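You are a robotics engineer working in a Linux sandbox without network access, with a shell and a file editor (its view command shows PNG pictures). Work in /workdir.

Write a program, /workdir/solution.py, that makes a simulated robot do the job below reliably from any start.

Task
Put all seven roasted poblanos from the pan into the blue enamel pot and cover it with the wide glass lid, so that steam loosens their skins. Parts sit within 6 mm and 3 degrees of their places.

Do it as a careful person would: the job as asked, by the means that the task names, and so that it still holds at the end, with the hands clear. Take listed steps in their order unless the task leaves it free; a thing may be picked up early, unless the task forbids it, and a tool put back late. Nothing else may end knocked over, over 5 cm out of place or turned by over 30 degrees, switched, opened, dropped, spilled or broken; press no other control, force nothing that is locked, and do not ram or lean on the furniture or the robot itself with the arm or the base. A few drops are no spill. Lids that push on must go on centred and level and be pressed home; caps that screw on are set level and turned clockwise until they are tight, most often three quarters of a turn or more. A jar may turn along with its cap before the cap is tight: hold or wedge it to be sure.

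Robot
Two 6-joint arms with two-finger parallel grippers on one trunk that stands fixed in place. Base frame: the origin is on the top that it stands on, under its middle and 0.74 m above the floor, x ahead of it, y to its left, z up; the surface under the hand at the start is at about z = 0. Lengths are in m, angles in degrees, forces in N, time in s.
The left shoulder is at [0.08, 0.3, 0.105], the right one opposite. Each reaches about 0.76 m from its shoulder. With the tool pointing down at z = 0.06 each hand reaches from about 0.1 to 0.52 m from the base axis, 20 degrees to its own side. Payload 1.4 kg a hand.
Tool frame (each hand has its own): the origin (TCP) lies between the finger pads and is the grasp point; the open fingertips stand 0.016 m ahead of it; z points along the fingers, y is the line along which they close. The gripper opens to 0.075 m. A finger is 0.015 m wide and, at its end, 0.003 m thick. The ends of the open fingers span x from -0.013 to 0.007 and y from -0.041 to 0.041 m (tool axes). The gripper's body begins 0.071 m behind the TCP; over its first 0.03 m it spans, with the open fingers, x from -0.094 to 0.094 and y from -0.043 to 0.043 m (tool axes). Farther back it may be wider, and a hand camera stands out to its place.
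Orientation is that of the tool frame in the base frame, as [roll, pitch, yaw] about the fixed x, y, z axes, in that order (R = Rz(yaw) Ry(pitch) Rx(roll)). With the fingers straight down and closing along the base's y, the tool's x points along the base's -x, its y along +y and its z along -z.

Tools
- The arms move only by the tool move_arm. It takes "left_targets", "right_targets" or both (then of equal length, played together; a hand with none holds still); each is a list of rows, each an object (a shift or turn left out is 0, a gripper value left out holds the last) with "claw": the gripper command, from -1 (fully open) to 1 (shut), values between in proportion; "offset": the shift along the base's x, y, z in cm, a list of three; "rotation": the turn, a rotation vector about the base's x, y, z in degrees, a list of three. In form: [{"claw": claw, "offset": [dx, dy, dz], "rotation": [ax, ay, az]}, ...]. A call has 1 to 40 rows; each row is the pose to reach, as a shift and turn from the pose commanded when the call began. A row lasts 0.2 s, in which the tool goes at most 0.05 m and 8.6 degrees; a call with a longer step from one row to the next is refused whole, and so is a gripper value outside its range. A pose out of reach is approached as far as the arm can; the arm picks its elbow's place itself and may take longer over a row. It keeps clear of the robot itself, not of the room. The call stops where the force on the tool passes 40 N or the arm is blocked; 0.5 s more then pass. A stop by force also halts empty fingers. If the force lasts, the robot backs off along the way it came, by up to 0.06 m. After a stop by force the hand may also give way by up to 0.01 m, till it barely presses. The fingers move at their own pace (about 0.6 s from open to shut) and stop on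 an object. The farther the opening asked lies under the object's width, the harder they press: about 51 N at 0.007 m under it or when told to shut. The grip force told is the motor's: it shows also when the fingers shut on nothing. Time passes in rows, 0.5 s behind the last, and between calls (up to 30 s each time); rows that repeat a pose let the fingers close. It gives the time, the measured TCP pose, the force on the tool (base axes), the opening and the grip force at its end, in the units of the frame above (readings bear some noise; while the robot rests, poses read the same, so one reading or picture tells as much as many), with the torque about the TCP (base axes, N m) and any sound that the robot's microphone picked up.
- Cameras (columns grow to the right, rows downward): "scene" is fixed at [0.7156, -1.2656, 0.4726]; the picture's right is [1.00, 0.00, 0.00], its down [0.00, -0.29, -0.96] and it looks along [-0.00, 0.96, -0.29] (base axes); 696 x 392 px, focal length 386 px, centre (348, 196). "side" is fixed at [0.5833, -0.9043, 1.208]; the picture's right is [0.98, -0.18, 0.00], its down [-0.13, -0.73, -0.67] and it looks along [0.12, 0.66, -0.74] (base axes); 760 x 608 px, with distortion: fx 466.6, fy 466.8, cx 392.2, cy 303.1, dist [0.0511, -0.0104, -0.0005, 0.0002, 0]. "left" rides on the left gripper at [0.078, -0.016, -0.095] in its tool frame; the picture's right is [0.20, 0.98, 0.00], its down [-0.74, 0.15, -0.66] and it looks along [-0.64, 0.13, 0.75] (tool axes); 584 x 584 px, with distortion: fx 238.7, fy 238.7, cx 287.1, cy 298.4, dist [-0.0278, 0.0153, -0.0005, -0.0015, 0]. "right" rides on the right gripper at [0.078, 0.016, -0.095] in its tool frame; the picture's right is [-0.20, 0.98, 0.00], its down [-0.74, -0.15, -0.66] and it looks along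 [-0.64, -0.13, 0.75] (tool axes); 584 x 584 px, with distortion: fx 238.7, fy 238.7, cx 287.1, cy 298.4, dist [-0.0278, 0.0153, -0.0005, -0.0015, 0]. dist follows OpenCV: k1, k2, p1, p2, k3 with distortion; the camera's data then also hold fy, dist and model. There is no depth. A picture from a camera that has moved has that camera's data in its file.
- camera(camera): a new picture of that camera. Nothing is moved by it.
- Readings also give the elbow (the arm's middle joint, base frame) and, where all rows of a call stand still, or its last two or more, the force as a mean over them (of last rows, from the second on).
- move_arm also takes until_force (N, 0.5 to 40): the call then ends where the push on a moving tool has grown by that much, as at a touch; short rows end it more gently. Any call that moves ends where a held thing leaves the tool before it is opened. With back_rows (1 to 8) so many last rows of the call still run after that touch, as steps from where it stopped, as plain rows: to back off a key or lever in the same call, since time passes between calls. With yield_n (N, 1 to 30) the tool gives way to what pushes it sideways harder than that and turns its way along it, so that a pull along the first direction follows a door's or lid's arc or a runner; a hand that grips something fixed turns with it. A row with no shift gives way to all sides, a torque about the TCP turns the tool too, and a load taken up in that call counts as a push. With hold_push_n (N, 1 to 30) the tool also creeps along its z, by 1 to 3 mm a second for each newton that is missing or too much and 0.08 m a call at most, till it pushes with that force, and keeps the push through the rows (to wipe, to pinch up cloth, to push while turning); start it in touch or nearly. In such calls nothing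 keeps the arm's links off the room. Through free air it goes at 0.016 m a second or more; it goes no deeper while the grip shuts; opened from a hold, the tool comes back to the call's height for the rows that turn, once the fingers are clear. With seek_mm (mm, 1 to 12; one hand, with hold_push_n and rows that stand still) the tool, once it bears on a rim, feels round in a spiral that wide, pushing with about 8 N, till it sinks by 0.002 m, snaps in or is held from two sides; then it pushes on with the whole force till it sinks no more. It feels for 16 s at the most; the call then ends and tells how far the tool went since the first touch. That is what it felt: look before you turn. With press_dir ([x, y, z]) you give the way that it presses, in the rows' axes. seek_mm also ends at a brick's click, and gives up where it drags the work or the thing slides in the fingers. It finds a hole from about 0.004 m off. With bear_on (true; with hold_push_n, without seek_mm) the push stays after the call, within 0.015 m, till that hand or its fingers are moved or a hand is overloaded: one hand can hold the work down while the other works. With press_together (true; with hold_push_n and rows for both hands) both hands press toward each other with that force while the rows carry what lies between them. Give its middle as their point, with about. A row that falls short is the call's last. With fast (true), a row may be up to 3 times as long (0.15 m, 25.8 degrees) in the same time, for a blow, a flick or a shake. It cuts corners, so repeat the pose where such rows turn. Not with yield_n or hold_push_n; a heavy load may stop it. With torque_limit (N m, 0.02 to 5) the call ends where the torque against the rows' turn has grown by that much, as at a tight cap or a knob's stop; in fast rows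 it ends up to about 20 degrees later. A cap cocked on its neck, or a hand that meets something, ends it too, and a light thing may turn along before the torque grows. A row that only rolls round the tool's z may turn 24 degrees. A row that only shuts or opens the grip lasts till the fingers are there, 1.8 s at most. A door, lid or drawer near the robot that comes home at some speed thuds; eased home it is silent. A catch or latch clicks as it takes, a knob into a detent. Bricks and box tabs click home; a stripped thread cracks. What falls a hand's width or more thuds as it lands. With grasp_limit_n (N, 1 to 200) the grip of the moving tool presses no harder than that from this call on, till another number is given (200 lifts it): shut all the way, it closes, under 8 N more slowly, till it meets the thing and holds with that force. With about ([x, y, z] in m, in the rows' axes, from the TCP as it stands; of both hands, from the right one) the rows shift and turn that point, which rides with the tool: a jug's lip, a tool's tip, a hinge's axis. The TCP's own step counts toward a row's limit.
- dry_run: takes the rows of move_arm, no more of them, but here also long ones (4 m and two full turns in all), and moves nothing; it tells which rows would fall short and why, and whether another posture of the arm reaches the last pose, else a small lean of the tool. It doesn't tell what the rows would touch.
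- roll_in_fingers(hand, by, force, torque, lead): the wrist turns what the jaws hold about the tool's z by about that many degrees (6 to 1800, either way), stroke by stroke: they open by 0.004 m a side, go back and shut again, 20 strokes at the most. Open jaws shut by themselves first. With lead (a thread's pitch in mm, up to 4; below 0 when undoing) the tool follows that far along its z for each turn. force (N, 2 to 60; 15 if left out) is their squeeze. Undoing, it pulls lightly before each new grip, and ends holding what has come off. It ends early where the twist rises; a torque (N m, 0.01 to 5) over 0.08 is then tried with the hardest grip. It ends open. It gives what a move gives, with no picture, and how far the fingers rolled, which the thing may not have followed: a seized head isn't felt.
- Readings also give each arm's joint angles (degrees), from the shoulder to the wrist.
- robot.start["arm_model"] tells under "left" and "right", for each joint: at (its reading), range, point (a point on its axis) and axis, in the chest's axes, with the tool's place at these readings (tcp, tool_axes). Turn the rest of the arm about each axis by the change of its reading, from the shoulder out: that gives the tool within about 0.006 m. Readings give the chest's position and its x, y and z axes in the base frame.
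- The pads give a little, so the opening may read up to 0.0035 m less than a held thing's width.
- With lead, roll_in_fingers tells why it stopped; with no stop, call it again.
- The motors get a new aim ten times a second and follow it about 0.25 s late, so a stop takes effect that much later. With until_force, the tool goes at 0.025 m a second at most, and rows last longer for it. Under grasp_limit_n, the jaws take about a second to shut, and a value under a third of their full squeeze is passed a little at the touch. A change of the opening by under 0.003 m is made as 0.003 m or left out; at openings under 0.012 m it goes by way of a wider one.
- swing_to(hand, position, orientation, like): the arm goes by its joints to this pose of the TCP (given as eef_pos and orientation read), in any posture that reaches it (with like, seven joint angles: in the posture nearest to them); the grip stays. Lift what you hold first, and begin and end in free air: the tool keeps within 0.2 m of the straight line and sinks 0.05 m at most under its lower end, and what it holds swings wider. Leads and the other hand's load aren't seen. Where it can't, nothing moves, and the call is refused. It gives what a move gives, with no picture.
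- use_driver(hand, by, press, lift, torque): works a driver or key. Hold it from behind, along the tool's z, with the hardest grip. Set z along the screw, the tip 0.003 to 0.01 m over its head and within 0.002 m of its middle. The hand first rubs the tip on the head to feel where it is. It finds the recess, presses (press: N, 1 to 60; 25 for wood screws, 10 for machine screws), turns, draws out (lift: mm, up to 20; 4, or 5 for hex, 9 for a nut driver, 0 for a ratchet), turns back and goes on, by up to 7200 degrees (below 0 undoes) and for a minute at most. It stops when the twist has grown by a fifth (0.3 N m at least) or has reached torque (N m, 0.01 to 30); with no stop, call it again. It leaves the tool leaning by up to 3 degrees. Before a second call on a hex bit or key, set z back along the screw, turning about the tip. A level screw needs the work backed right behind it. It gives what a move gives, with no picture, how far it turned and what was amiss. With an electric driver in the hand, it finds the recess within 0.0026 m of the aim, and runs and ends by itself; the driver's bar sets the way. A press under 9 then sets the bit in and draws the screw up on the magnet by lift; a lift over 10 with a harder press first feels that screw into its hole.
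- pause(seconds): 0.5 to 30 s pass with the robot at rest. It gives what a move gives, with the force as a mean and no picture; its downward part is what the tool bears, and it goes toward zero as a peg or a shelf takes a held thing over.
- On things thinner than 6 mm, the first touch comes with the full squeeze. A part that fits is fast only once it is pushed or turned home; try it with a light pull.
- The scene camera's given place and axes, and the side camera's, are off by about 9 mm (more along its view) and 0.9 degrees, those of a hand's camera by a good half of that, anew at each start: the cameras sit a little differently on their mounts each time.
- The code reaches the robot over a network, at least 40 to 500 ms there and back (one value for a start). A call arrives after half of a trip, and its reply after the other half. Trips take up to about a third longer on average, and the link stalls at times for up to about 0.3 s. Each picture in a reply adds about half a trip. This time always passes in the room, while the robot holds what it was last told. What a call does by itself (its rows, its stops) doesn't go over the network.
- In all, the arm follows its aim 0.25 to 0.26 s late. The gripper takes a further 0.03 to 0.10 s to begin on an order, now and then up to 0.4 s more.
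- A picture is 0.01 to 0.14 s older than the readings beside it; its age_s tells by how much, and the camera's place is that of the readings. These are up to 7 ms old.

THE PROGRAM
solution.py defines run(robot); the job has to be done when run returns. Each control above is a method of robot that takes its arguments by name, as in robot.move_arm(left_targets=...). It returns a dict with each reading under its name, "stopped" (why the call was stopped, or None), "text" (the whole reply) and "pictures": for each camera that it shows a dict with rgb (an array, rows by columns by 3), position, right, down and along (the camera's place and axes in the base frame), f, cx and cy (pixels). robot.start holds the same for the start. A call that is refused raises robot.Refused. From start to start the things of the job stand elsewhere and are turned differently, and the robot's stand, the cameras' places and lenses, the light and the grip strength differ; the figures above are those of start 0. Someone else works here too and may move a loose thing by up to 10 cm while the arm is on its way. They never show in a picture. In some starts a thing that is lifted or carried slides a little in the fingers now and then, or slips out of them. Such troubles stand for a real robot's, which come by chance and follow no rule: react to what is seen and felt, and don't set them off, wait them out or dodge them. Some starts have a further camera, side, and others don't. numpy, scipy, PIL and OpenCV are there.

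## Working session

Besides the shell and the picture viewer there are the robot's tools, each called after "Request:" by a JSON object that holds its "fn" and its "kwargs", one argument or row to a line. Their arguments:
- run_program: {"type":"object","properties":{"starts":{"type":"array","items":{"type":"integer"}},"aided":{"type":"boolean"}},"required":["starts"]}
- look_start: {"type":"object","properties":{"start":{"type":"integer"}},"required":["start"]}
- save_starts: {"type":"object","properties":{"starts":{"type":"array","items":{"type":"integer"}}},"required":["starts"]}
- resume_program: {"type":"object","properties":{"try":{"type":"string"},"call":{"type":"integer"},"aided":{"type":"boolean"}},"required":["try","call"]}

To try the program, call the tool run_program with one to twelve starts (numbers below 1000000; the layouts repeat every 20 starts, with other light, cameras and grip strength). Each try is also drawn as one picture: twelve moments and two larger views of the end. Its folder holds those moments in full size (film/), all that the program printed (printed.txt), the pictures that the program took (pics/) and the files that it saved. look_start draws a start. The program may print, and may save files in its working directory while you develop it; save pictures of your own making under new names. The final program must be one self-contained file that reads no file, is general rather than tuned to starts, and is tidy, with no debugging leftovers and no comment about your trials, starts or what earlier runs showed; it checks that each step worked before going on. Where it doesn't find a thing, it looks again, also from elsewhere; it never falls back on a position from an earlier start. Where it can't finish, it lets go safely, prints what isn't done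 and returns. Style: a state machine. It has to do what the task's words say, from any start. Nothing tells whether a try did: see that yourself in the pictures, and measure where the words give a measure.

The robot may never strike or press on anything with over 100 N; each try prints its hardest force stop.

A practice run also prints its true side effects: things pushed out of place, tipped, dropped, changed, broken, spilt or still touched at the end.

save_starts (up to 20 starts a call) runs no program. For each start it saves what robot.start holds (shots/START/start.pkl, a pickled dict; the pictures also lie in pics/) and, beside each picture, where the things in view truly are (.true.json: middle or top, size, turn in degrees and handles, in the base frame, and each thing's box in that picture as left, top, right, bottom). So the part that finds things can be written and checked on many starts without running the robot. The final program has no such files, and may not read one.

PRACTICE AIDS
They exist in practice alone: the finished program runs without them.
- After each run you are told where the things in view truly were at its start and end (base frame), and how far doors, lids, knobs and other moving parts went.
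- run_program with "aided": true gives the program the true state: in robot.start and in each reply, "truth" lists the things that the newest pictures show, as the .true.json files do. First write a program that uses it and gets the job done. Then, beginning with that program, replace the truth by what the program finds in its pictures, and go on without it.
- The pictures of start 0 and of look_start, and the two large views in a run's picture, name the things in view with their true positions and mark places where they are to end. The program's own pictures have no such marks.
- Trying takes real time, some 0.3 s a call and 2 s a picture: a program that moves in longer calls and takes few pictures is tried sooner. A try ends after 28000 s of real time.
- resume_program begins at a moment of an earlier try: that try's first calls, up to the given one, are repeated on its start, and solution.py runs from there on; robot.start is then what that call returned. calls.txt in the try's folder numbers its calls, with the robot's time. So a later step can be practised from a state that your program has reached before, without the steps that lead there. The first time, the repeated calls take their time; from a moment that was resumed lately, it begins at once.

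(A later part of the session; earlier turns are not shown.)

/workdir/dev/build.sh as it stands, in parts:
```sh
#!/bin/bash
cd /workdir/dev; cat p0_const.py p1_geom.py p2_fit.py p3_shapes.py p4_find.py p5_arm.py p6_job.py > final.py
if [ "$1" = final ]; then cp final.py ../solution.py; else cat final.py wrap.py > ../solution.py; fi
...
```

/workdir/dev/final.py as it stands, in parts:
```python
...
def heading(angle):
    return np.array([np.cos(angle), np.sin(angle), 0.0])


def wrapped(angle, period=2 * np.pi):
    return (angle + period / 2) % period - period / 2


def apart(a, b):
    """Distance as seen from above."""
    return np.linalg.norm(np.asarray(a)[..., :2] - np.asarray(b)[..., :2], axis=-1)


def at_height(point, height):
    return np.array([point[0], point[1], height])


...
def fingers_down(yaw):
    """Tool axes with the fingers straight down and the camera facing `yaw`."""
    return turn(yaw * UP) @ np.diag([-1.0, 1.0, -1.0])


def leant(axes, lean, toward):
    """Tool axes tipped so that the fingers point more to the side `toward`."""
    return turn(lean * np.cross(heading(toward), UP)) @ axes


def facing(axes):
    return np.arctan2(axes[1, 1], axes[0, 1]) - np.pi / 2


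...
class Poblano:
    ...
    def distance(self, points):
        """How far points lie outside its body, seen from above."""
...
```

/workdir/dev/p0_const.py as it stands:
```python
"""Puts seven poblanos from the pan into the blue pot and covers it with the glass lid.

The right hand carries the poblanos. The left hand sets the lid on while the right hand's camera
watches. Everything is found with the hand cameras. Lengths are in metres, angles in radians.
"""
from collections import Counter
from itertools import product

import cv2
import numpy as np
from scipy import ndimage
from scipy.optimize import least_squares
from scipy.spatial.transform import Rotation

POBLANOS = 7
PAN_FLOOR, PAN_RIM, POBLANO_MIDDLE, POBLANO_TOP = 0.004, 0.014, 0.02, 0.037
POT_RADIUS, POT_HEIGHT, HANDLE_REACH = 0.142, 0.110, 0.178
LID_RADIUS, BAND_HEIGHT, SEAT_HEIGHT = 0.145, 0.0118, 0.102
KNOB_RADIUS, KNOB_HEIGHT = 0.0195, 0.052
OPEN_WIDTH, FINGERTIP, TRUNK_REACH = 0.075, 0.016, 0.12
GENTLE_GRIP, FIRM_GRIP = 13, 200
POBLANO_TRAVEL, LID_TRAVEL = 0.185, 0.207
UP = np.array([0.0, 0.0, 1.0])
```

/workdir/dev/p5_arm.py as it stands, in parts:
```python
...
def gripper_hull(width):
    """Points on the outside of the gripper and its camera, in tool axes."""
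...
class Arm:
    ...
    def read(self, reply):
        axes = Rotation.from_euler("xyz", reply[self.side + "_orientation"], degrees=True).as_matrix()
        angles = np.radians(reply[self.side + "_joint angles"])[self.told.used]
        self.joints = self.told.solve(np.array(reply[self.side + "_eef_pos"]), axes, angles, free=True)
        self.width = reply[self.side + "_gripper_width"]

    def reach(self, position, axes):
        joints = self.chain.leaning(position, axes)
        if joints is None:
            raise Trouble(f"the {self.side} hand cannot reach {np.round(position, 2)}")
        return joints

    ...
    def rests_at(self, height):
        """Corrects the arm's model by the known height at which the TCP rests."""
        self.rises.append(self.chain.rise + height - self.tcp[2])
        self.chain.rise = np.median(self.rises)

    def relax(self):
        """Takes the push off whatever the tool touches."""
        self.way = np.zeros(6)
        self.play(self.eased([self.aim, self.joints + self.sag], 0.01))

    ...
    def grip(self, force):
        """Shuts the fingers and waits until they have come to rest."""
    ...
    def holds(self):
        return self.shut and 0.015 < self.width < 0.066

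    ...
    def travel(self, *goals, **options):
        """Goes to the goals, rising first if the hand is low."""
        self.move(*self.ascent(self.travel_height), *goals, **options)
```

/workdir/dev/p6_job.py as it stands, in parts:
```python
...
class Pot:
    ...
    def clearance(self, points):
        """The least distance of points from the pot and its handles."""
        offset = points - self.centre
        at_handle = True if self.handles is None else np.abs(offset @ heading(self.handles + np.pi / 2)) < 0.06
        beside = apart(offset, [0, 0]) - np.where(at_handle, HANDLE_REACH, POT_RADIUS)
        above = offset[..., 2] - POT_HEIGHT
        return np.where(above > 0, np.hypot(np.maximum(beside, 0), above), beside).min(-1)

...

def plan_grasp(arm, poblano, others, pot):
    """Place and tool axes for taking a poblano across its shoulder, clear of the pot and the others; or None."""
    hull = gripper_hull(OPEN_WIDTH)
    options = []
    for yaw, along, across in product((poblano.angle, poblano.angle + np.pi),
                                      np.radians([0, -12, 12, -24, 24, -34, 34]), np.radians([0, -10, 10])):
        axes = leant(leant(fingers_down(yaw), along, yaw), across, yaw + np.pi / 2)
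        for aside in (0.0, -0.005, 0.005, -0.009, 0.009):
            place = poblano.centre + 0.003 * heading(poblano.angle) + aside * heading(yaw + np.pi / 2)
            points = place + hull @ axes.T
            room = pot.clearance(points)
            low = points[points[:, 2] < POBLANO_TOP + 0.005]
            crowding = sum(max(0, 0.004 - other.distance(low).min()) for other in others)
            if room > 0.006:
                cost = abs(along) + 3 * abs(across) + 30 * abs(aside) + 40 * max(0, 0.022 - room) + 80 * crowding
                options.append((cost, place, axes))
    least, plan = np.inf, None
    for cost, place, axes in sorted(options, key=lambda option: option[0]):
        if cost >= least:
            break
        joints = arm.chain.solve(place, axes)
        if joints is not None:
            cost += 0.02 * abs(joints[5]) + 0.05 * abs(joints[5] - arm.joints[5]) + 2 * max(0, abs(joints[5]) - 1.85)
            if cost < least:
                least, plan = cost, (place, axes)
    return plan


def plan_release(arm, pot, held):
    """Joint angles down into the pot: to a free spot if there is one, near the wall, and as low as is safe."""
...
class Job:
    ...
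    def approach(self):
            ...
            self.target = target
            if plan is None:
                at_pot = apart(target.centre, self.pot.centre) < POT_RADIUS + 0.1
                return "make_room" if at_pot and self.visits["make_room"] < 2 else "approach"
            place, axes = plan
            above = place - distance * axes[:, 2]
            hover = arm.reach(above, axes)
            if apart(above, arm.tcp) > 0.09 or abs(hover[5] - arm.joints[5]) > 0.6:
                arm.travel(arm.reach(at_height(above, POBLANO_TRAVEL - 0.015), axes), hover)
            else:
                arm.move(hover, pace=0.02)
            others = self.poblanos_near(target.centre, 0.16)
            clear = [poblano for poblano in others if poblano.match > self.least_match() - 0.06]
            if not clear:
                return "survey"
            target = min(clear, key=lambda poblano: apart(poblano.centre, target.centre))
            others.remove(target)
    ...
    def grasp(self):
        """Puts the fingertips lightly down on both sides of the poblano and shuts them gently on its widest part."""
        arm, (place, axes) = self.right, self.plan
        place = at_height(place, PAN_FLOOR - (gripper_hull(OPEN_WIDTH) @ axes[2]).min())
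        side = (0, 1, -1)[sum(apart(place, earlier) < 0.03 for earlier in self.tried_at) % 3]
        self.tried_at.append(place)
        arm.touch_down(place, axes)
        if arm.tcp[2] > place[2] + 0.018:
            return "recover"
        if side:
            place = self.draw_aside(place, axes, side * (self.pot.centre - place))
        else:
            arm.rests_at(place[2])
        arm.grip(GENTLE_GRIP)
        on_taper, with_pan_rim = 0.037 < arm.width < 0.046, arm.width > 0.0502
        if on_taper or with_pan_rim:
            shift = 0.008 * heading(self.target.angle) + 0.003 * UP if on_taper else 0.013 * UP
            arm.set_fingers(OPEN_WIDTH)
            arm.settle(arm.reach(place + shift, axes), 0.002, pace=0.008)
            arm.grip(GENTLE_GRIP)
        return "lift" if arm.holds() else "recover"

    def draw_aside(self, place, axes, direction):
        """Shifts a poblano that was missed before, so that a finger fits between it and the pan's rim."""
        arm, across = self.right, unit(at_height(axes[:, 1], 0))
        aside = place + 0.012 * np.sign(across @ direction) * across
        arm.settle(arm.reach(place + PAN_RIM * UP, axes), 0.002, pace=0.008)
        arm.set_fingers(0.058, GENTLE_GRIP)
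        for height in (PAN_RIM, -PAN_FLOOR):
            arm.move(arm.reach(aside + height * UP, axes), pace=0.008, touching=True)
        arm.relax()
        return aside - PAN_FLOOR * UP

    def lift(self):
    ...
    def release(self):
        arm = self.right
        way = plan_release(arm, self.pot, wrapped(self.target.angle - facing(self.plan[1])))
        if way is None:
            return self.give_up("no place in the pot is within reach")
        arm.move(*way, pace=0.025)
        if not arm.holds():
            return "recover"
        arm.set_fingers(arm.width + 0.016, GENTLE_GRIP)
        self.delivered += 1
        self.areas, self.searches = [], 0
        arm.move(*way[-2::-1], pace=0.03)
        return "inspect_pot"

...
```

```bash
cd /workdir/dev && python summ.py 018; python ditch.py 018_start16; grep -n -A14 "STATE approach" ../runs/018_start16/dev.log | sed -n 330,400p | cut -c1-220
```

```text
018_start10 find_pot s G489/9.7(r-0) recover s F14! G494/11.6(r+0) z29 G482/11.0(r+0) z49 G426/8.2(r+0) <<row 4 (right hand): the held thing lef>> recover s DRAW G505/9.9(r+0) z54 G507/9.9(r+0) z68 G477/10.4(r+0) z64 G486/10.8(r+0) z87 s s make_room s G496/12.2(r+0) recover s s G344/10.9(r+0) <<row 5 (right hand): the held thing lef>> recover s DRAW F14! G484/11.1(r+0) z74 s s s watch_pot find_lid take_lid watch_pot seat_lid R R R R R check_cover R
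018_start16 find_pot s G495/10.6(r-0) recover s EXC Trouble('the right hand cannot reach [ 0.18 -0.25  0.17]') recover s EXC Trouble('the right hand cannot reach [ 0.19 -0.24  0.17]') recover s EXC Trouble('the right hand cannot reach [ 0.17 -0.26  0.17]') recover s EXC Trouble('the right hand fell short') recover s G485/9.2(r-1) z33 G466/10.5(r-1) (thud) recover s G485/9.4(r-1) z55 G488/10.2(r-0) z55 EXC Trouble('the right hand cannot reach [ 0.18 -0.25  0.17]') recover s G488/9.8(r-0) z70 s G491/9.7(r-0) z74 s EXC Trouble('the right hand cannot reach [ 0.18 -0.25  0.17]') recover s s EXC Trouble('the right hand cannot reach [ 0.18 -0.25  0.17]') recover s EXC Trouble('the right hand cannot reach [ 0.17 -0.25  0.17]') recover s EXC Trouble('the right hand cannot reach [ 0.17 -0.25  0.17]') recover s EXC Trouble('the right hand cannot reach [ 0.18 -0.24  0.17]') recover s EXC Trouble('the right hand cannot reach [ 0.18 -0.24  0.17]') recover s EXC Trouble('the right hand cannot reach [ 0.17 -0.26  0.17]') recover s EXC Trouble('the right hand fell short') recover s EXC Trouble('the right hand fell short') recover s EXC Trouble('the right hand fell short') recover EXC Trouble('the right hand fell short') recover s EXC Trouble('the right hand fell short') recover s EXC Trouble('the right hand fell short') recover s EXC Trouble('the right hand fell short')
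018_start3 find_pot s G486/11.3(r+0) recover s G486/9.9(r+0) z57 G486/11.1(r-0) z37 G490/11.1(r-1) z69 G483/9.3(r-1) z67 G474/12.5(r-1) z90 s G493/11.7(r-2) z84 s s G269/12.9(r-1) z72 s s s watch_pot find_lid take_lid watch_pot seat_lid R R R check_cover R
018_start5 find_pot s G491/10.8(r-0) (thud) recover s G488/8.3(r-0) z44 G491/10.3(r-1) z55 G486/10.0(r-1) z57 G480/9.8(r-1) z64 G488/9.7(r-1) z65 G497/10.9(r-1) z69 s s make_room s regrasp(r-1) recover s DRAW G517/8.8(r-1) recover s s DRAW G528/11.2(r-1) recover s s DRAW G528/7.6(r-1) z98 s s s watch_pot find_lid take_lid watch_pot seat_lid R R R check_cover R
018_start7 find_pot s G479/10.5(r-0) (thud) recover s G490/12.5(r-1) z57 G479/12.4(r-1) z51 G486/9.9(r-1) z74 G479/10.8(r-1) z79 G490/10.2(r-1) z90 make_room s G312/11.6(r-2) z82 s s s G486/12.1(r-2) z90 s s s watch_pot find_lid take_lid watch_pot seat_lid R R R R R check_cover R
018_start9 find_pot s G464/11.9(r-0) recover s F13! G487/10.2(r+0) z39 G487/10.4(r-0) z53 s G487/10.8(r-0) z52 G487/11.0(r-0) z56 G484/10.1(r-1) z82 G487/10.4(r-0) z84 s s make_room s G502/10.8(r-0) recover s s G496/11.6(r-0) recover s s G496/11.9(r-0) recover s s G403/12.5(r-0) z81 s s s watch_pot find_lid take_lid find_lid take_lid watch_pot seat_lid R R R check_cover R
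8_start16
   8 ['grasp0', 'EMUL'] ['r229 az-111 z12 t94 y-147'] rim 191
   26 ['grasp0', 'EMUL'] ['r168 az-75 z17 t90 y-71', 'r229 az-111 z12 t94 y-147'] rim 191
447-      find_poblanos (0.174 -0.215 90 m0.80) (0.298 -0.175 355 m0.72)
448:STATE approach t 538.4 call 251 skewR [ 1.8 -0.3 -0.9] -0.0004 w 0.075 gf 0.0 in 5
449-   move r ok goal [ 0.174 -0.247  0.098] err [-3.7 -3.  -0.9] lean 24 roll -75 w 0.075 F [0.8, 0.5, 1.8] call 252
450-   look 68 right
451-      find_poblanos (0.174 -0.211 90 m0.87) (0.298 -0.179 15 m0.69)
452-   move r STOP goal [ 0.174 -0.235  0.059] err [ -4.1 -13.4  33.5] lean 34 roll -83 w 0.075 F [0.1, 0.4, -0.4] call 255
453-   EXC Trouble('the right hand fell short')
454-STATE recover t 546.2 call 255 skewR [ 1.8 -0.3 -0.9] -0.0004 w 0.075 gf 0.2 in 5
455-   move r STOP goal [ 0.17  -0.248  0.185] err [-18.8  -6.8 -35.6] lean 58 roll -9 w 0.075 F [-1.2, 2.3, -0.7] call 257
456-   EXC Trouble('the right hand fell short')
457-STATE recover t 549.3 call 257 skewR [ 1.8 -0.3 -0.9] -0.0004 w 0.075 gf 0.1 in 5
458-   move r ok goal [ 0.151 -0.255  0.185] err [ 1.  -0.1  0.8] lean 31 roll -56 w 0.075 F [2.0, 0.7, -3.4] call 258
459-STATE inspect_pot t 551.3 call 258 skewR [ 1.8 -0.3 -0.9] -0.0004 w 0.075 gf 0.1 in 5
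460-   move r ok goal [ 0.23  -0.038  0.189] err [ 2.2 -1.4  1. ] lean 8 roll -32 w 0.075 F [-0.6, -4.4, -4.3] call 259
461-   look 69 right
462-      find_pot (array([ 0.2544,  0.0002,  0.0045, -0.0005, -0.002 ]), 0.94)
--
464:STATE approach t 554.3 call 260 skewR [ 1.8 -0.3 -0.9] -0.0004 w 0.075 gf 0.1 in 5
465-STATE survey t 554.3 call 260 skewR [ 1.8 -0.3 -0.9] -0.0004 w 0.075 gf 0.1 in 5
466-   move r ok goal [ 0.235 -0.27   0.234] err [ 0.2  1.3 -1. ] lean 23 roll -90 w 0.075 F [0.5, 2.0, 1.1] call 261
467-   look 70 right
468-      find_poblanos (0.173 -0.213 90 m0.80) (0.299 -0.173 350 m0.72)
469:STATE approach t 557.9 call 262 skewR [ 1.8 -0.3 -0.9] -0.0004 w 0.075 gf 0.2 in 5
470-   move r STOP goal [ 0.173 -0.257  0.09 ] err [ 4.5 -3.7  9.3] lean 34 roll -97 w 0.075 F [-1.1, 0.5, -0.4] call 264
471-   EXC Trouble('the right hand fell short')
472-STATE recover t 563.6 call 264 skewR [ 1.8 -0.3 -0.9] -0.0004 w 0.075 gf 0.0 in 5
473-STATE inspect_pot t 563.6 call 264 skewR [ 1.8 -0.3 -0.9] -0.0004 w 0.075 gf 0.0 in 5
474-   move r ok goal [ 0.23  -0.038  0.189] err [-0.1  0.2  2.8] lean 8 roll -30 w 0.075 F [-1.4, -4.5, -3.8] call 265
475-   look 71 right
476-      find_pot (array([ 0.2539,  0.0001,  0.0042, -0.0012, -0.0014]), 0.95)
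477-      handle_direction -5
478:STATE approach t 566.9 call 266 skewR [ 1.8 -0.4 -0.9] -0.0004 w 0.075 gf 0.0 in 5
479-STATE survey t 566.9 call 266 skewR [ 1.8 -0.4 -0.9] -0.0004 w 0.075 gf 0.0 in 5
480-   move r ok goal [ 0.225 -0.3    0.238] err [-0.5 -0.4  0.1] lean 26 roll -86 w 0.075 F [0.7, 1.0, 2.5] call 267
481-   look 72 right
482-      find_poblanos (0.173 -0.215 90 m0.80) (0.299 -0.177 10 m0.70)
483:STATE approach t 570.7 call 268 skewR [ 1.8 -0.4 -0.9] -0.0004 w 0.075 gf 0.0 in 5
484-   move r ok goal [ 0.173 -0.247  0.098] err [-2.5 -1.5 -1.3] lean 24 roll -75 w 0.075 F [0.2, -0.3, 3.0] call 269
485-   look 73 right
486-      find_poblanos (0.173 -0.211 90 m0.88) (0.297 -0.177 15 m0.74)
487-   move r STOP goal [ 0.173 -0.234  0.059] err [ -2.3 -11.2  32.4] lean 34 roll -83 w 0.075 F [-0.2, 0.5, 0.5] call 272
488-   EXC Trouble('the right hand fell short')
489-STATE recover t 578.4 call 272 skewR [ 1.8 -0.4 -0.9] -0.0004 w 0.075 gf 0.1 in 5
490-   move r ok goal [ 0.171 -0.246  0.185] err [-2.1  4.2  1. ] lean 61 roll -17 w 0.075 F [-0.7, -0.6, 3.0] call 273
491-STATE inspect_pot t 582.2 call 273 skewR [ 1.8 -0.4 -0.9] -0.0004 w 0.075 gf 0.2 in 5
492-   move r ok goal [ 0.229 -0.038  0.189] err [ 0.7 -0.6  2.2] lean 8 roll -20 w 0.075 F [-2.8, -4.6, -3.7] call 274
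493-   look 74 right
494-      find_pot (array([ 0.2543, -0.0003,  0.004 , -0.0017,  0.0016]), 0.88)
495-      handle_direction -6
496:STATE approach t 585.5 call 275 skewR [ 1.8 -0.3 -0.9] -0.0004 w 0.075 gf 0.1 in 5
497-STATE survey t 585.5 call 275 skewR [ 1.8 -0.3 -0.9] -0.0004 w 0.075 gf 0.1 in 5
498-   move r ok goal [ 0.224 -0.284  0.238] err [-1.4  0.3 -1. ] lean 26 roll -84 w 0.075 F [-0.2, 2.7, 3.0] call 276
499-   look 75 right
500-      find_poblanos (0.173 -0.214 90 m0.79) (0.297 -0.174 355 m0.72)
501:STATE approach t 589.0 call 277 skewR [ 1.8 -0.3 -0.9] -0.0004 w 0.075 gf 0.0 in 5
502-   move r ok goal [ 0.173 -0.245  0.098] err [-0.9 -1.7 -0.4] lean 24 roll -74 w 0.075 F [-1.3, 1.3, 2.1] call 278
503-   look 76 right
504-      find_poblanos (0.173 -0.212 90 m0.89) (0.297 -0.178 15 m0.71)
505-   move r STOP goal [ 0.173 -0.235  0.059] err [-2.2 -9.7 29.3] lean 34 roll -83 w 0.075 F [-0.8, 0.1, 1.0] call 281
506-   EXC Trouble('the right hand fell short')
507-   move r ok goal [ 0.171 -0.245  0.185] err [-2.3  3.7  1.4] lean 61 roll -16 w 0.075 F [-1.9, 0.5, 3.0] call 282
```

View /workdir/runs/018_start16/film.png

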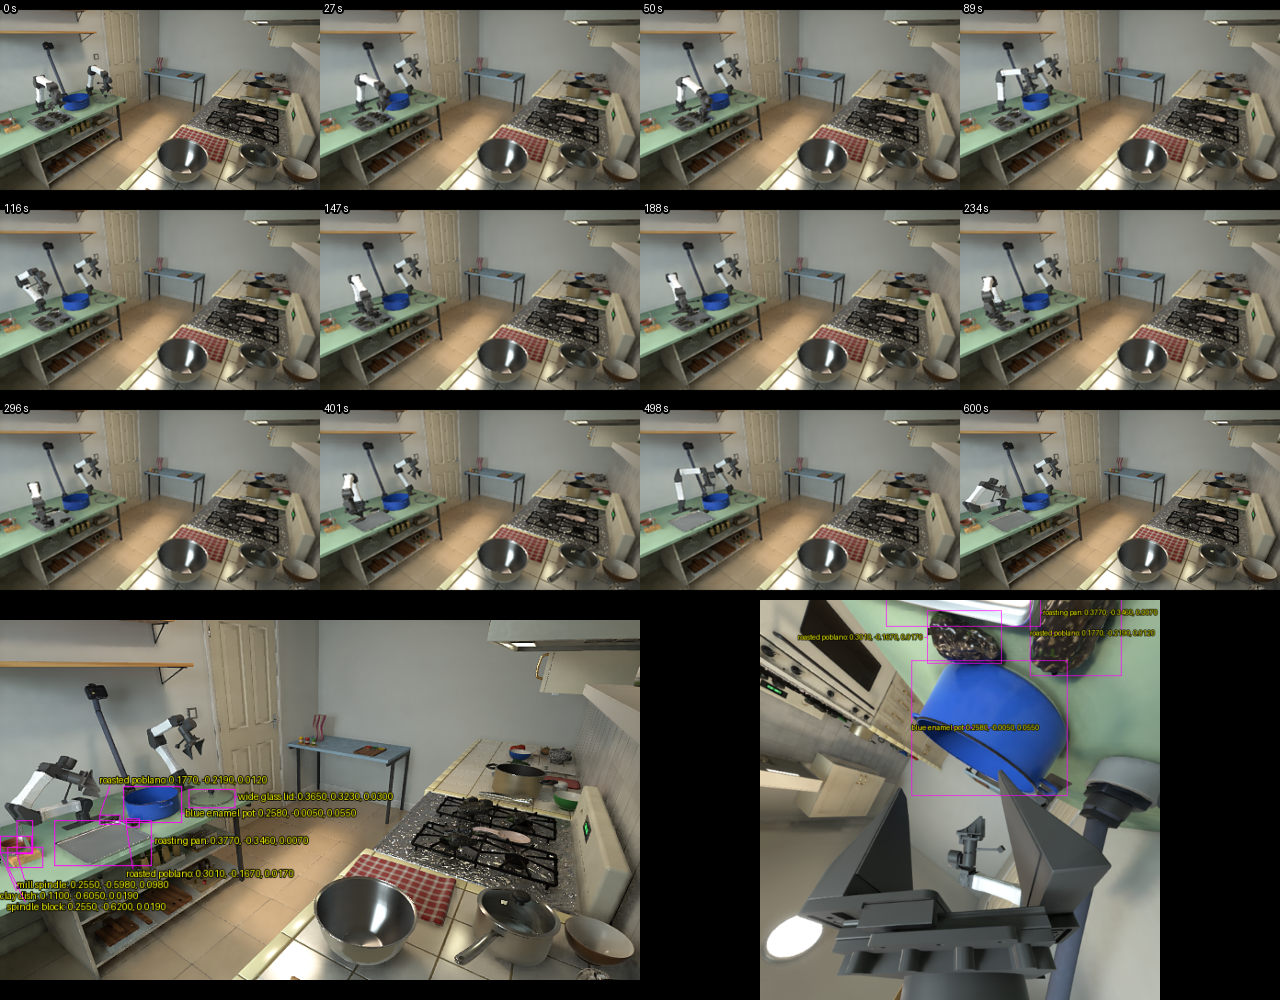

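```bash
cd /workdir/dev && python ditch.py 018_start9; python ditch.py 018_start5; awk '/STATE make_room/{f=1} f' ../runs/018_start9/dev.log | grep -A22 "STATE grasp" | head -60 | cut -c1-200
```

```text
18_start9
   7 ['grasp0', 'EMUL'] ['r180 az-67 z12 t94 y136'] rim 187
   12 ['release'] ['r181 az-68 z12 t94 y136'] rim 188
   36 ['make_room'] ['r209 az-68 z12 t94 y136'] rim 215
   40 ['grasp0'] ['r215 az-67 z12 t94 y129'] rim 220
   45 ['grasp0'] ['r218 az-66 z12 t94 y128'] rim 225
   50 ['grasp0'] ['r219 az-63 z12 t94 y127'] rim 225
   55 ['grasp0'] [] rim 223
18_start5
   7 ['grasp0', 'EMUL'] ['r162 az-81 z17 t91 y-76'] rim 185
   11 ['grasp0'] ['r162 az-81 z17 t90 y-78'] rim 185
   15 ['grasp12'] ['r162 az-81 z17 t90 y-79'] rim 185
   37 ['make_room'] ['r194 az-82 z17 t90 y-79'] rim 217
   41 ['grasp10'] ['r197 az-82 z17 t90 y-58'] rim 223
   45 ['grasp0'] ['r198 az-79 z17 t90 y-61'] rim 219
   50 ['grasp10'] ['r195 az-77 z17 t90 y-79'] rim 213
   55 ['grasp0'] [] rim 218
STATE grasp t 372.9 call 193 skewR [-0.5  1.8  1.8] -0.0004 w 0.0751 gf 0.1 in 6
   move r ok goal [ 0.472 -0.197  0.05 ] err [ 0.6 -1.2 -2. ] lean 0 roll -3 w 0.0751 F [9.8, 2.3, 2.0] call 194
   move r ok goal [ 0.472 -0.197  0.044] err [ 0.1 -1.  -2.7] lean 0 roll -3 w 0.0751 F [9.7, 1.1, 1.4] call 195
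   move r ok goal [ 0.472 -0.197  0.039] err [ 0.  -0.5 -2.5] lean 0 roll -3 w 0.0751 F [9.0, 2.5, 1.1] call 196
   move r ok goal [ 0.472 -0.197  0.034] err [ 0.2 -0.4 -1.9] lean 0 roll -3 w 0.0751 F [9.3, 1.0, 0.1] call 197
   move r ok goal [ 0.472 -0.197  0.029] err [-0.2 -0.4 -1.9] lean 0 roll -3 w 0.0751 F [-1.0, -0.8, 1.2] call 198
   move r ok goal [ 0.472 -0.197  0.024] err [ 0.2  0.2 -0. ] lean 0 roll -3 w 0.0751 F [0.3, 0.0, 0.9] call 199
   move r ok goal [ 0.472 -0.197  0.019] err [-0.5  0.4  0.2] lean 0 roll -3 w 0.0751 F [1.7, -0.7, 2.1] call 200
   move r ok goal [ 0.472 -0.197  0.014] err [-0.2  0.6  4.7] lean 0 roll -3 w 0.0751 F [4.2, 0.2, 6.1] call 201
STATE lift t 393.8 call 204 skewR [-0.5  1.8  1.8] -0.0002 w 0.0502 gf 10.8 in 6
   move r ok goal [ 0.472 -0.195  0.07 ] err [-0.1 -0.2  2. ] lean 0 roll -3 w 0.018 F [-9.5, -4.1, -2.1] call 205
STATE carry t 396.6 call 205 skewR [-0.5  1.8  1.8] -0.0002 w 0.018 gf 0.0 in 6
   move r ok goal [ 0.363 -0.02   0.186] err [-1.   0.  -1.3] lean 18 roll 23 w 0.0 F [5.9, 4.7, 3.4] call 206
STATE recover t 400.4 call 206 skewR [-0.5  1.8  1.8] -0.0002 w 0.0 gf 26.0 in 6
STATE inspect_pot t 403.6 call 208 skewR [-0.5  1.8  1.8] -0.0002 w 0.0496 gf 0.0 in 6
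   move r ok goal [ 0.363 -0.02   0.186] err [-0.1 -0.4 -1.7] lean 18 roll 21 w 0.0748 F [-1.6, -2.9, -1.2] call 209
   look 40 right
      find_pot (array([ 0.3898,  0.007 ,  0.0025, -0.0102,  0.0071]), 0.91)
      handle_direction None
      area_gained 0.00106
STATE approach t 405.1 call 210 skewR [-0.6  1.7  1.8] -0.0002 w 0.0748 gf 0.2 in 6
STATE survey t 405.1 call 210 skewR [-0.6  1.7  1.8] -0.0002 w 0.0748 gf 0.2 in 6
   move r ok goal [ 0.345 -0.106  0.273] err [-0.9 -1.6  2.5] lean 21 roll 114 w 0.0748 F [2.7, 3.1, 3.5] call 211
--
STATE grasp t 421.0 call 218 skewR [-0.6  1.7  1.8] -0.0002 w 0.0748 gf 0.1 in 6
   move r ok goal [ 0.478 -0.201  0.05 ] err [-1.  -0.3  0.3] lean 0 roll 1 w 0.0748 F [-9.7, -1.5, -2.9] call 219
   move r ok goal [ 0.478 -0.201  0.044] err [ 2.  -0.5  1.5] lean 0 roll 1 w 0.0748 F [5.8, 1.2, 1.6] call 220
   move r ok goal [ 0.478 -0.201  0.039] err [ 1.5 -0.6 -1.2] lean 0 roll 1 w 0.0748 F [7.5, 1.8, 1.0] call 221
   move r ok goal [ 0.478 -0.201  0.034] err [ 1.9 -0.7 -2.3] lean 0 roll 1 w 0.0748 F [7.3, 2.0, 1.0] call 222
   move r ok goal [ 0.478 -0.201  0.029] err [-0.8  1.3 -3.6] lean 0 roll 1 w 0.0748 F [6.8, 1.5, 0.4] call 223
   move r ok goal [ 0.478 -0.201  0.024] err [ 1.3 -0.7 -0.4] lean 0 roll 1 w 0.0748 F [6.6, 1.4, 1.5] call 224
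   move r ok goal [ 0.478 -0.201  0.019] err [0.1 1.3 1. ] lean 0 roll 1 w 0.0748 F [7.5, 2.0, 2.0] call 225
   move r ok goal [ 0.478 -0.201  0.014] err [ 0.5 -0.9  5.1] lean 0 roll 1 w 0.0745 F [4.4, 0.4, 6.3] call 226
STATE lift t 443.3 call 229 skewR [-0.6  1.7  1.8] -0.0001 w 0.0496 gf 11.6 in 6
   move r ok goal [ 0.478 -0.2    0.07 ] err [-1.1  0.  -5.7] lean 3 roll 1 w 0.0304 F [0.3, -0.1, -1.9] call 230
STATE carry t 445.5 call 230 skewR [-0.6  1.7  1.8] -0.0001 w 0.0304 gf 0.0 in 6
   move r ok goal [ 0.357 -0.023  0.188] err [1.9 2.5 0.2] lean 15 roll 28 w 0.0 F [5.4, 2.9, 1.9] call 231
STATE recover t 449.3 call 231 skewR [-0.6  1.7  1.8] -0.0001 w 0.0 gf 42.7 in 6
STATE inspect_pot t 452.3 call 233 skewR [-0.6  1.7  1.8] -0.0001 w 0.0499 gf 0.1 in 6
   move r ok goal [ 0.357 -0.023  0.188] err [-1.3 -1.8 -1. ] lean 15 roll 26 w 0.0748 F [5.1, 3.2, 3.0] call 234
   look 45 right
      find_pot (array([ 0.3913,  0.0073,  0.0025,  0.0037, -0.0021]), 0.88)
      handle_direction None
      area_gained -0.00034
STATE approach t 453.7 call 235 skewR [-0.6  1.8  1.8] -0.0001 w 0.0748 gf 0.0 in 6
STATE survey t 453.7 call 235 skewR [-0.6  1.8  1.8] -0.0001 w 0.0748 gf 0.0 in 6
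   move r ok goal [ 0.342 -0.107  0.273] err [ 1.  -1.5  3.6] lean 21 roll 114 w 0.0748 F [3.1, 2.0, 3.0] call 236
--
STATE grasp t 468.8 call 243 skewR [-0.6  1.8  1.8] -0.0001 w 0.0748 gf 0.1 in 6
   move r ok goal [ 0.483 -0.201  0.05 ] err [ 0.9 -0.2 -0.5] lean 0 roll 1 w 0.0748 F [-1.1, 0.0, 2.1] call 244
   move r ok goal [ 0.483 -0.201  0.044] err [ 0.7 -0.4  1.5] lean 0 roll 1 w 0.0748 F [6.9, 2.3, 1.6] call 245
   move r ok goal [ 0.483 -0.201  0.039] err [ 0.7 -0.5  0.6] lean 0 roll 1 w 0.0748 F [7.3, 2.3, 1.7] call 246
   move r ok goal [ 0.483 -0.201  0.034] err [ 0.8 -0.4 -0.1] lean 0 roll 1 w 0.0748 F [7.8, 1.9, 0.6] call 247
   move r ok goal [ 0.483 -0.201  0.029] err [ 0.6 -0.7 -0.5] lean 0 roll 1 w 0.0748 F [6.5, 2.1, 1.2] call 248
   move r ok goal [ 0.483 -0.201  0.024] err [ 0.9 -0.6  0.6] lean 0 roll 1 w 0.0748 F [6.9, 1.2, 1.5] call 249
   move r ok goal [ 0.483 -0.201  0.019] err [ 1.2 -0.5  1.5] lean 0 roll 1 w 0.0748 F [5.1, 2.2, 0.4] call 250
   move r ok goal [ 0.483 -0.201  0.014] err [ 1.3 -0.7  5.8] lean 0 roll 1 w 0.0748 F [8.9, 3.8, 4.1] call 251
STATE lift t 489.9 call 254 skewR [-0.6  1.8  1.8] -0.0 w 0.0496 gf 11.9 in 6
   move r ok goal [ 0.483 -0.201  0.07 ] err [-0.3  0.7 -2.9] lean 3 roll 1 w 0.0229 F [-2.1, -0.6, -3.1] call 255
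STATE carry t 492.6 call 255 skewR [-0.6  1.8  1.8] -0.0 w 0.0229 gf 0.1 in 6
```

```bash
cd /workdir/dev && awk '/STATE make_room/{f=1} f' ../runs/018_start5/dev.log | awk '/STATE grasp/{p=1} /STATE inspect/{p=0} p' | cut -c1-170
```

```text
STATE grasp t 399.6 call 195 skewR [ 1.5  1.4 -0.1] -0.0012 w 0.075 gf 0.0 in 6
   move r ok goal [ 0.376 -0.09   0.057] err [ 0.7 -1.2  0.7] lean 10 roll 22 w 0.075 F [0.9, -0.6, 2.0] call 196
   move r ok goal [ 0.376 -0.09   0.051] err [-0.3  0.6  0.2] lean 10 roll 22 w 0.075 F [0.5, -0.1, 1.6] call 197
   move r ok goal [ 0.376 -0.09   0.046] err [-0.5  0.2 -0.4] lean 10 roll 22 w 0.075 F [0.8, 0.4, 1.7] call 198
   move r ok goal [ 0.376 -0.09   0.041] err [-0.3  0.7 -0.7] lean 10 roll 22 w 0.075 F [0.8, -0.7, 2.7] call 199
   move r ok goal [ 0.376 -0.09   0.036] err [ 0.1  1.2 -0.3] lean 10 roll 22 w 0.075 F [0.0, -0.1, 1.7] call 200
   move r ok goal [ 0.376 -0.09   0.031] err [ 1.8 -0.3  1.1] lean 10 roll 22 w 0.075 F [0.3, -0.3, 1.7] call 201
   move r ok goal [ 0.376 -0.09   0.026] err [0.8 0.8 1. ] lean 10 roll 22 w 0.0748 F [2.8, 0.0, 5.0] call 202
   move r ok goal [ 0.376 -0.09   0.021] err [1.  0.3 5.7] lean 10 roll 22 w 0.0748 F [3.5, 1.9, 8.2] call 203
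   move r ok goal [ 0.376 -0.09   0.04 ] err [1.2 1.9 2.6] lean 10 roll 22 w 0.075 F [0.2, 0.3, -3.3] call 208
   move r ok goal [ 0.376 -0.09   0.04 ] err [1.  1.4 1.5] lean 10 roll 22 w 0.075 F [4.7, 2.0, 0.8] call 209
   move r ok goal [ 0.376 -0.09   0.04 ] err [-0.7 -0.4 -2.1] lean 10 roll 22 w 0.075 F [5.3, 2.6, -0.2] call 210
   move r ok goal [ 0.376 -0.09   0.04 ] err [1.3 0.4 1.3] lean 10 roll 22 w 0.075 F [1.2, -0.6, -3.1] call 211
STATE recover t 439.2 call 213 skewR [ 1.5  1.4 -0.1] -0.0012 w 0.0 gf 24.1 in 6
   move r ok goal [ 0.377 -0.087  0.185] err [1.1 0.  4. ] lean 14 roll 22 w 0.0497 F [0.4, 0.1, -2.2] call 216
STATE grasp t 459.5 call 224 skewR [ 1.4  1.5 -0.4] -0.0012 w 0.0748 gf 0.0 in 6
   move r ok goal [ 0.373 -0.093  0.05 ] err [1.3 0.  0.9] lean 0 roll 21 w 0.0748 F [1.5, -0.6, 2.0] call 225
   move r ok goal [ 0.373 -0.093  0.044] err [0.5 1.3 0.2] lean 0 roll 21 w 0.0748 F [1.3, -0.5, 2.2] call 226
   move r ok goal [ 0.373 -0.093  0.039] err [ 0.6 -0.4 -2. ] lean 0 roll 21 w 0.0748 F [0.8, 0.6, 1.8] call 227
   move r ok goal [ 0.373 -0.093  0.034] err [-0.6 -1.6 -2.7] lean 0 roll 21 w 0.0748 F [4.6, 3.0, 0.6] call 228
   move r ok goal [ 0.373 -0.093  0.029] err [-1.2  0.4 -1.6] lean 0 roll 21 w 0.0748 F [6.3, 3.2, 0.0] call 229
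   move r ok goal [ 0.373 -0.093  0.024] err [-0.6 -1.5 -1.8] lean 0 roll 21 w 0.0748 F [-1.7, -0.3, 1.9] call 230
   move r ok goal [ 0.373 -0.093  0.019] err [ 1.2 -0.7  0.8] lean 0 roll 21 w 0.0748 F [0.0, -0.4, 4.1] call 231
   move r ok goal [ 0.373 -0.093  0.014] err [0.2 1.1 5.4] lean 0 roll 21 w 0.0748 F [0.1, 1.0, 6.7] call 232
   DRAW
   move r ok goal [ 0.373 -0.093  0.034] err [1.8 1.8 0.4] lean 0 roll 21 w 0.0748 F [0.9, 0.7, -2.7] call 234
   move r ok goal [ 0.373 -0.093  0.034] err [ 0.6 -0.3 -0.5] lean 0 roll 21 w 0.0748 F [5.7, 3.1, -1.1] call 235
   move r ok goal [ 0.371 -0.081  0.034] err [1.8 0.2 0.4] lean 0 roll 22 w 0.057 F [-5.4, -4.8, -1.4] call 237
   move r ok goal [ 0.371 -0.081  0.016] err [ 1.6  2.  13.5] lean 0 roll 22 w 0.057 F [4.5, 2.7, 12.4] call 238
   move r ok goal [ 0.379 -0.08   0.019] err [-0.9 -2.1  1.3] lean 0 roll 22 w 0.0748 F [-6.1, -3.4, -0.8] call 243
   move r ok goal [ 0.379 -0.08   0.019] err [-1.  0.  1.] lean 0 roll 22 w 0.0746 F [-6.7, -5.4, -0.4] call 244
STATE lift t 503.9 call 246 skewR [ 1.4  1.5 -0.4] -0.0012 w 0.0517 gf 8.8 in 6
   move r ok goal [ 0.38 -0.08  0.07] err [1.5 1.9 0.4] lean 1 roll 22 w 0.0328 F [0.9, -0.6, -1.8] call 247
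STATE carry t 506.1 call 247 skewR [ 1.4  1.5 -0.4] -0.0012 w 0.0328 gf 0.1 in 6
   move r ok goal [0.319 0.08  0.193] err [1.1 2.2 1.2] lean 20 roll 41 w 0.0 F [-2.7, -3.9, -3.2] call 248
STATE recover t 509.7 call 248 skewR [ 1.4  1.5 -0.4] -0.0012 w 0.0 gf 0.0 in 6
STATE grasp t 529.4 call 260 skewR [ 1.4  1.6 -0.6] -0.0012 w 0.0748 gf 0.0 in 6
   move r ok goal [ 0.386 -0.087  0.057] err [ 0.7 -0.1  0.8] lean 10 roll 22 w 0.0748 F [5.7, 3.1, 0.8] call 261
   move r ok goal [ 0.386 -0.087  0.051] err [0.3 0.7 2. ] lean 10 roll 22 w 0.0748 F [5.8, 2.5, 0.3] call 262
   move r ok goal [ 0.386 -0.087  0.046] err [-0.9 -0.4  0.3] lean 10 roll 22 w 0.0748 F [-0.1, 0.7, 2.1] call 263
   move r ok goal [ 0.386 -0.087  0.041] err [-0.9 -0.4  0.6] lean 10 roll 22 w 0.0748 F [0.0, 0.3, 2.4] call 264
   move r ok goal [ 0.386 -0.087  0.036] err [ 0.3 -1.6  0.8] lean 10 roll 22 w 0.0748 F [0.7, 1.0, 2.7] call 265
   move r ok goal [ 0.386 -0.087  0.031] err [-1.6 -0.6 -1.2] lean 10 roll 22 w 0.0748 F [1.4, 0.7, 2.3] call 266
   move r ok goal [ 0.386 -0.087  0.026] err [-1.   0.   1.1] lean 10 roll 22 w 0.0748 F [2.1, -0.4, 3.7] call 267
   move r ok goal [ 0.386 -0.087  0.021] err [-1.   0.   5.9] lean 10 roll 22 w 0.0748 F [2.3, 0.5, 6.9] call 268
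   DRAW
   move r ok goal [ 0.386 -0.087  0.041] err [-0.8 -1.5  0.4] lean 10 roll 22 w 0.0748 F [1.0, 0.1, -2.8] call 270
   move r ok goal [ 0.385 -0.075  0.041] err [-0.6 -1.2 -1.6] lean 10 roll 24 w 0.0581 F [-5.9, -3.2, -1.9] call 272
   move r ok goal [ 0.385 -0.075  0.023] err [-1.  -1.3 11.7] lean 10 roll 24 w 0.0579 F [4.8, 1.1, 11.8] call 273
   move r ok goal [ 0.393 -0.075  0.026] err [-1.5 -0.8  1.5] lean 10 roll 23 w 0.075 F [-6.3, -2.9, 0.2] call 278
   move r ok goal [ 0.393 -0.075  0.026] err [-0.2 -0.2  1.3] lean 10 roll 23 w 0.075 F [-7.0, -2.7, 0.5] call 279
STATE lift t 572.9 call 281 skewR [ 1.4  1.6 -0.6] -0.0012 w 0.0528 gf 11.2 in 6
   move r ok goal [ 0.397 -0.076  0.076] err [ 2.6 -0.6  1.3] lean 10 roll 23 w 0.0326 F [-1.2, -0.6, -1.2] call 282
STATE carry t 575.2 call 282 skewR [ 1.4  1.6 -0.6] -0.0012 w 0.0326 gf 0.1 in 6
   move r ok goal [0.319 0.082 0.194] err [3.6 3.9 2.5] lean 20 roll 47 w 0.0 F [-1.1, -1.0, 0.7] call 283
STATE recover t 578.7 call 283 skewR [ 1.4  1.6 -0.6] -0.0012 w 0.0 gf 0.0 in 6
STATE grasp t 598.6 call 295 skewR [ 1.3  1.7 -0.7] -0.0012 w 0.075 gf 0.1 in 6
   move r ok goal [ 0.392 -0.087  0.05 ] err [-6.2 -4.9 -3.1] lean 0 roll 21 w 0.075 F [-6.6, -4.1, -1.3] call 296
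   move r ok goal [ 0.392 -0.087  0.05 ] err [-0.2 -0.2 -0.7] lean 0 roll 21 w 0.075 F [-5.4, -4.0, -1.3] call 297
   move r ok goal [ 0.392 -0.087  0.044] err [1.9 2.3 1.6] lean 0 roll 21 w 0.075 F [0.1, -0.8, 2.0] call 298
   move r ok goal [ 0.392 -0.087  0.039] err [3.2 2.4 2.4] lean 0 roll 21 w 0.075 F [-0.1, -0.3, 2.7] call 299
   move r ok goal [ 0.392 -0.087  0.034] err [3.5 2.8 2.2] lean 0 roll 21 w 0.075 F [0.1, -0.9, 3.1] call 300
   move r ok goal [ 0.392 -0.087  0.029] err [3.  3.  2.9] lean 0 roll 21 w 0.075 F [0.4, 0.1, 3.1] call 301
   move r ok goal [ 0.392 -0.087  0.024] err [2.7 3.2 3.1] lean 0 roll 21 w 0.075 F [-0.3, -0.5, 2.4] call 302
   move r ok goal [ 0.392 -0.087  0.019] err [2.7 3.7 2.3] lean 0 roll 21 w 0.075 F [0.5, -0.4, 1.1] call 303
   move r ok goal [ 0.392 -0.087  0.014] err [3.8 2.4 6.1] lean 0 roll 21 w 0.075 F [0.9, 0.9, 6.3] call 304
   DRAW
   move r ok goal [ 0.392 -0.087  0.034] err [-2.  -0.3 -0.2] lean 0 roll 21 w 0.075 F [-1.1, 0.3, -2.3] call 306
   move r ok goal [ 0.392 -0.087  0.034] err [2.5 1.4 2.7] lean 0 roll 21 w 0.075 F [-2.4, -0.4, -1.3] call 307
   move r ok goal [ 0.392 -0.087  0.034] err [4.5 2.2 2. ] lean 0 roll 21 w 0.075 F [4.9, 3.2, 0.6] call 308
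   move r ok goal [ 0.392 -0.087  0.034] err [-0.4  1.1  0.3] lean 0 roll 21 w 0.075 F [3.3, 2.6, -0.8] call 309
   move r ok goal [ 0.39  -0.075  0.034] err [-1.  -1.3 -0.8] lean 0 roll 22 w 0.0574 F [-5.9, -4.7, -1.2] call 311
   move r ok goal [ 0.39  -0.075  0.016] err [ 0.5  2.2 13.3] lean 0 roll 22 w 0.0574 F [3.5, 2.0, 11.1] call 312
   move r ok goal [ 0.398 -0.073  0.019] err [ 0.7 -1.6  1.1] lean 0 roll 22 w 0.0748 F [-4.3, -2.0, 0.2] call 317
   move r ok goal [ 0.398 -0.073  0.019] err [ 1.1 -1.3  2. ] lean 0 roll 22 w 0.075 F [6.0, 3.7, 1.9] call 318
   move r ok goal [ 0.398 -0.073  0.019] err [ 0.9 -1.3  0.7] lean 0 roll 22 w 0.0748 F [-2.8, -2.4, 3.6] call 319
STATE lift t 651.2 call 321 skewR [ 1.3  1.7 -0.7] -0.0012 w 0.0528 gf 7.6 in 6
   move r ok goal [ 0.398 -0.076  0.07 ] err [-2.3 -0.9 -6.3] lean 0 roll 22 w 0.048 F [-0.4, -0.7, -3.1] call 322
STATE carry t 653.4 call 322 skewR [ 1.3  1.7 -0.7] -0.0012 w 0.048 gf 8.5 in 6
   move r ok goal [0.318 0.084 0.194] err [ 1.6  3.9 -1.4] lean 20 roll 43 w 0.048 F [-5.0, -7.4, -6.5] call 323
   look 55 right
      find_pot (array([ 0.3426,  0.1233,  0.0086, -0.0004,  0.0072]), 0.94)
      handle_direction None
STATE release t 657.1 call 324 skewR [ 1.3  1.7 -0.8] -0.0012 w 0.048 gf 7.9 in 6
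   move r ok goal [0.393 0.203 0.098] err [-1.9 -2.1 19.5] lean 40 roll 1 w 0.048 F [2.7, 3.4, 2.0] call 325
   move r ok goal [0.393 0.203 0.194] err [-0.4  3.  -9.7] lean 50 roll 1 w 0.0638 F [5.1, 6.7, 2.7] call 327
```

```bash
cd /workdir/dev && python - <<'E'
s=open('p6_job.py').read()
old=s[s.index("def plan_grasp("):s.index("    least, plan = np.inf, None")]
new='''def plan_grasp(arm, poblano, others, pot):
    """Place and tool axes for taking a poblano across its widest part, clear of all else; or None."""
    hull = gripper_hull(OPEN_WIDTH)
    options = []
    for end, twist, along, across in product((0, np.pi), np.radians([0, -22, 22]),
                                             np.radians([0, -12, 12, -24, 24, -34, 34]), np.radians([0, -10, 10])):
        yaw = poblano.angle + end + twist
        axes = leant(leant(fingers_down(yaw), along, yaw), across, yaw + np.pi / 2)
        for aside in (0.0,) if twist else (0.0, -0.005, 0.005, -0.009, 0.009):
            place = poblano.centre + 0.003 * heading(poblano.angle) + aside * heading(yaw + np.pi / 2)
            points = place + hull @ axes.T
            room = pot.clearance(points)
            low = points[points[:, 2] < POBLANO_TOP + 0.005]
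            crowding = sum(max(0, 0.004 - other.distance(low).min()) for other in others)
            if room > 0.006 and apart(points, arm.chain.points[0]).min() > SHOULDER_RADIUS:
                awkward = abs(along) + 3 * (abs(across) + abs(twist)) + 30 * abs(aside)
                options.append((awkward + 40 * max(0, 0.022 - room) + 80 * crowding, place, axes))
'''
s=s.replace(old,new)
s=s.replace("arm.travel(arm.reach(at_height(above, POBLANO_TRAVEL - 0.015), axes), hover)","arm.travel(arm.reach(at_height(above, POBLANO_TRAVEL - 0.015), fingers_down(facing(axes))), hover)")
s=s.replace("way = plan_release(arm, self.pot, wrapped(self.target.angle - facing(self.plan[1])))","way = plan_release(arm, self.pot, np.pi * round((self.target.angle - facing(self.plan[1])) / np.pi))")
s=s.replace('''        if side:
            place = self.draw_aside(place, axes, side * (self.pot.centre - place))
        else:
            arm.rests_at(place[2])
        arm.grip(GENTLE_GRIP)
        on_taper, with_pan_rim = 0.037 < arm.width < 0.046, arm.width > 0.0502
        if on_taper or with_pan_rim:
''','''        if side:
            self.draw_aside(place, axes, side * (self.pot.centre - place))
        else:
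            arm.rests_at(place[2])
        arm.grip(GENTLE_GRIP)
        on_taper, with_pan_rim = 0.037 < arm.width < 0.046, arm.width > 0.0502
        if not side and (on_taper or with_pan_rim):
''')
s=s.replace("aside = place + 0.012 * np.sign","aside = place + 0.02 * np.sign").replace('''        arm.relax()
        return aside - PAN_FLOOR * UP
''','''        arm.relax()
''')
open('p6_job.py','w').write(s)
s=open('p0_const.py').read()
s=s.replace("OPEN_WIDTH, FINGERTIP, TRUNK_REACH = 0.075, 0.016, 0.12","OPEN_WIDTH, FINGERTIP, TRUNK_REACH, SHOULDER_RADIUS = 0.075, 0.016, 0.12, 0.058")
open('p0_const.py','w').write(s)
s=open('p5_arm.py').read()
s=s.replace('''        self.width = reply[self.side + "_gripper_width"]
''','''        self.width, self.squeeze = reply[self.side + "_gripper_width"], reply[self.side + "_grip_force"]
''').replace("return self.shut and 0.015 < self.width < 0.066","return self.shut and self.squeeze > 1.5 and 0.015 < self.width < 0.066")
open('p5_arm.py','w').write(s)
E
cat exp1.py; grep -h "^STATE \(carry\|release\)" ../runs/01[048]*/dev.log | awk '{print $(NF-2)}' | sort -n | head -20 | tr '\n' ' '
```

```text
# ---- experiment
_G = [None]
_read = Arm.read
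def _read2(self, reply):
    _read(self, reply); self.gf = reply[self.side + '_grip_force']
Arm.read = _read2
def run(robot):
    global _JOB
    job = _JOB = Job(_Robot(robot)); arm = job.right
    job.raise_hands(); job.find_pot()
    job.level = True
    plan = [(d, F) for F in (5, 8) for d in (-0.014, -0.007, 0.0, 0.007, 0.014)] * 2
    job.survey(); allp = sorted(job.waiting, key=lambda p: p.centre[0])
    for i, (d, F) in enumerate(plan):
        k = i % len(allp)
        job.waiting = [allp[k]]
        if job.approach() != 'grasp': print(i, 'no grasp'); continue
        t = job.target; allp[k] = t
        tr = min([x for x in _TRUTH[0] if 'poblano' in x['name']], key=lambda x: apart(x['centre'], t.centre))
        centre, axes = t.centre + d * heading(t.angle), job.grasp_axes
        floor = PAN_FLOOR - (gripper_hull(OPEN_WIDTH) @ axes[2]).min()
        try:
            arm.settle(arm.reach(at_height(centre, floor + 0.01), axes), 0.004, pace=0.012)
            for depth in (0.006, 0.012, 0.018):
                arm.move(arm.reach(at_height(centre, floor - depth), axes), pace=0.008, touching=True)
                if arm.tcp[2] > floor - depth + 0.004: break
            arm.relax(); j0 = arm.joints.copy(); p0 = arm.tcp
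            arm.grip(F); w0, g0 = arm.width, arm.gf
            ok = arm.move(arm.reach(p0 + 0.07 * UP, axes), pace=0.028)
            res = []
            if ok:
                arm.look(); res.append([(x['tilt'], round(x['centre'][2] - arm.tcp[2], 3)) for x in _TRUTH[0] if 'poblano' in x['name'] and x['centre'][2] > .045])
                b = arm.chain.bearing(p0)
                ok = arm.move(arm.reach(p0 + 0.11 * UP + 0.03 * heading(b), leant(axes, 0.4, b)), pace=0.04) and arm.move(arm.reach(p0 + 0.07 * UP, axes), pace=0.04)
            if ok:
                arm.look(); res.append([(x['tilt'], round(x['centre'][2] - arm.tcp[2], 3)) for x in _TRUTH[0] if 'poblano' in x['name'] and x['centre'][2] > .045])
                w1, g1 = arm.width, arm.gf
                arm.move(arm.reach(p0 + 0.004 * UP, axes), pace=0.02)
            else: w1 = g1 = 0
            print(i, k, 'd %+.0f F%d' % (d * 1000, F), 'stem', 'fwd' if np.cos(t.angle - facing(axes)) > 0 else 'back', 'along(truth) %+.0f' % (1000 * (centre - tr['centre']) @ heading(t.angle)), 'w', w0, w1, 'gf', g0, g1, 'OK' if ok else 'SLIP', res)
            arm.set_fingers(OPEN_WIDTH)
        except OutOfReach as e: print(e); arm.set_fingers(OPEN_WIDTH)
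0.0 0.0 0.0 0.1 0.1 0.1 4.0 4.0 4.1 4.2 4.4 4.4 4.4 4.4 4.5 4.5 4.6 4.6 4.6 4.6 
```

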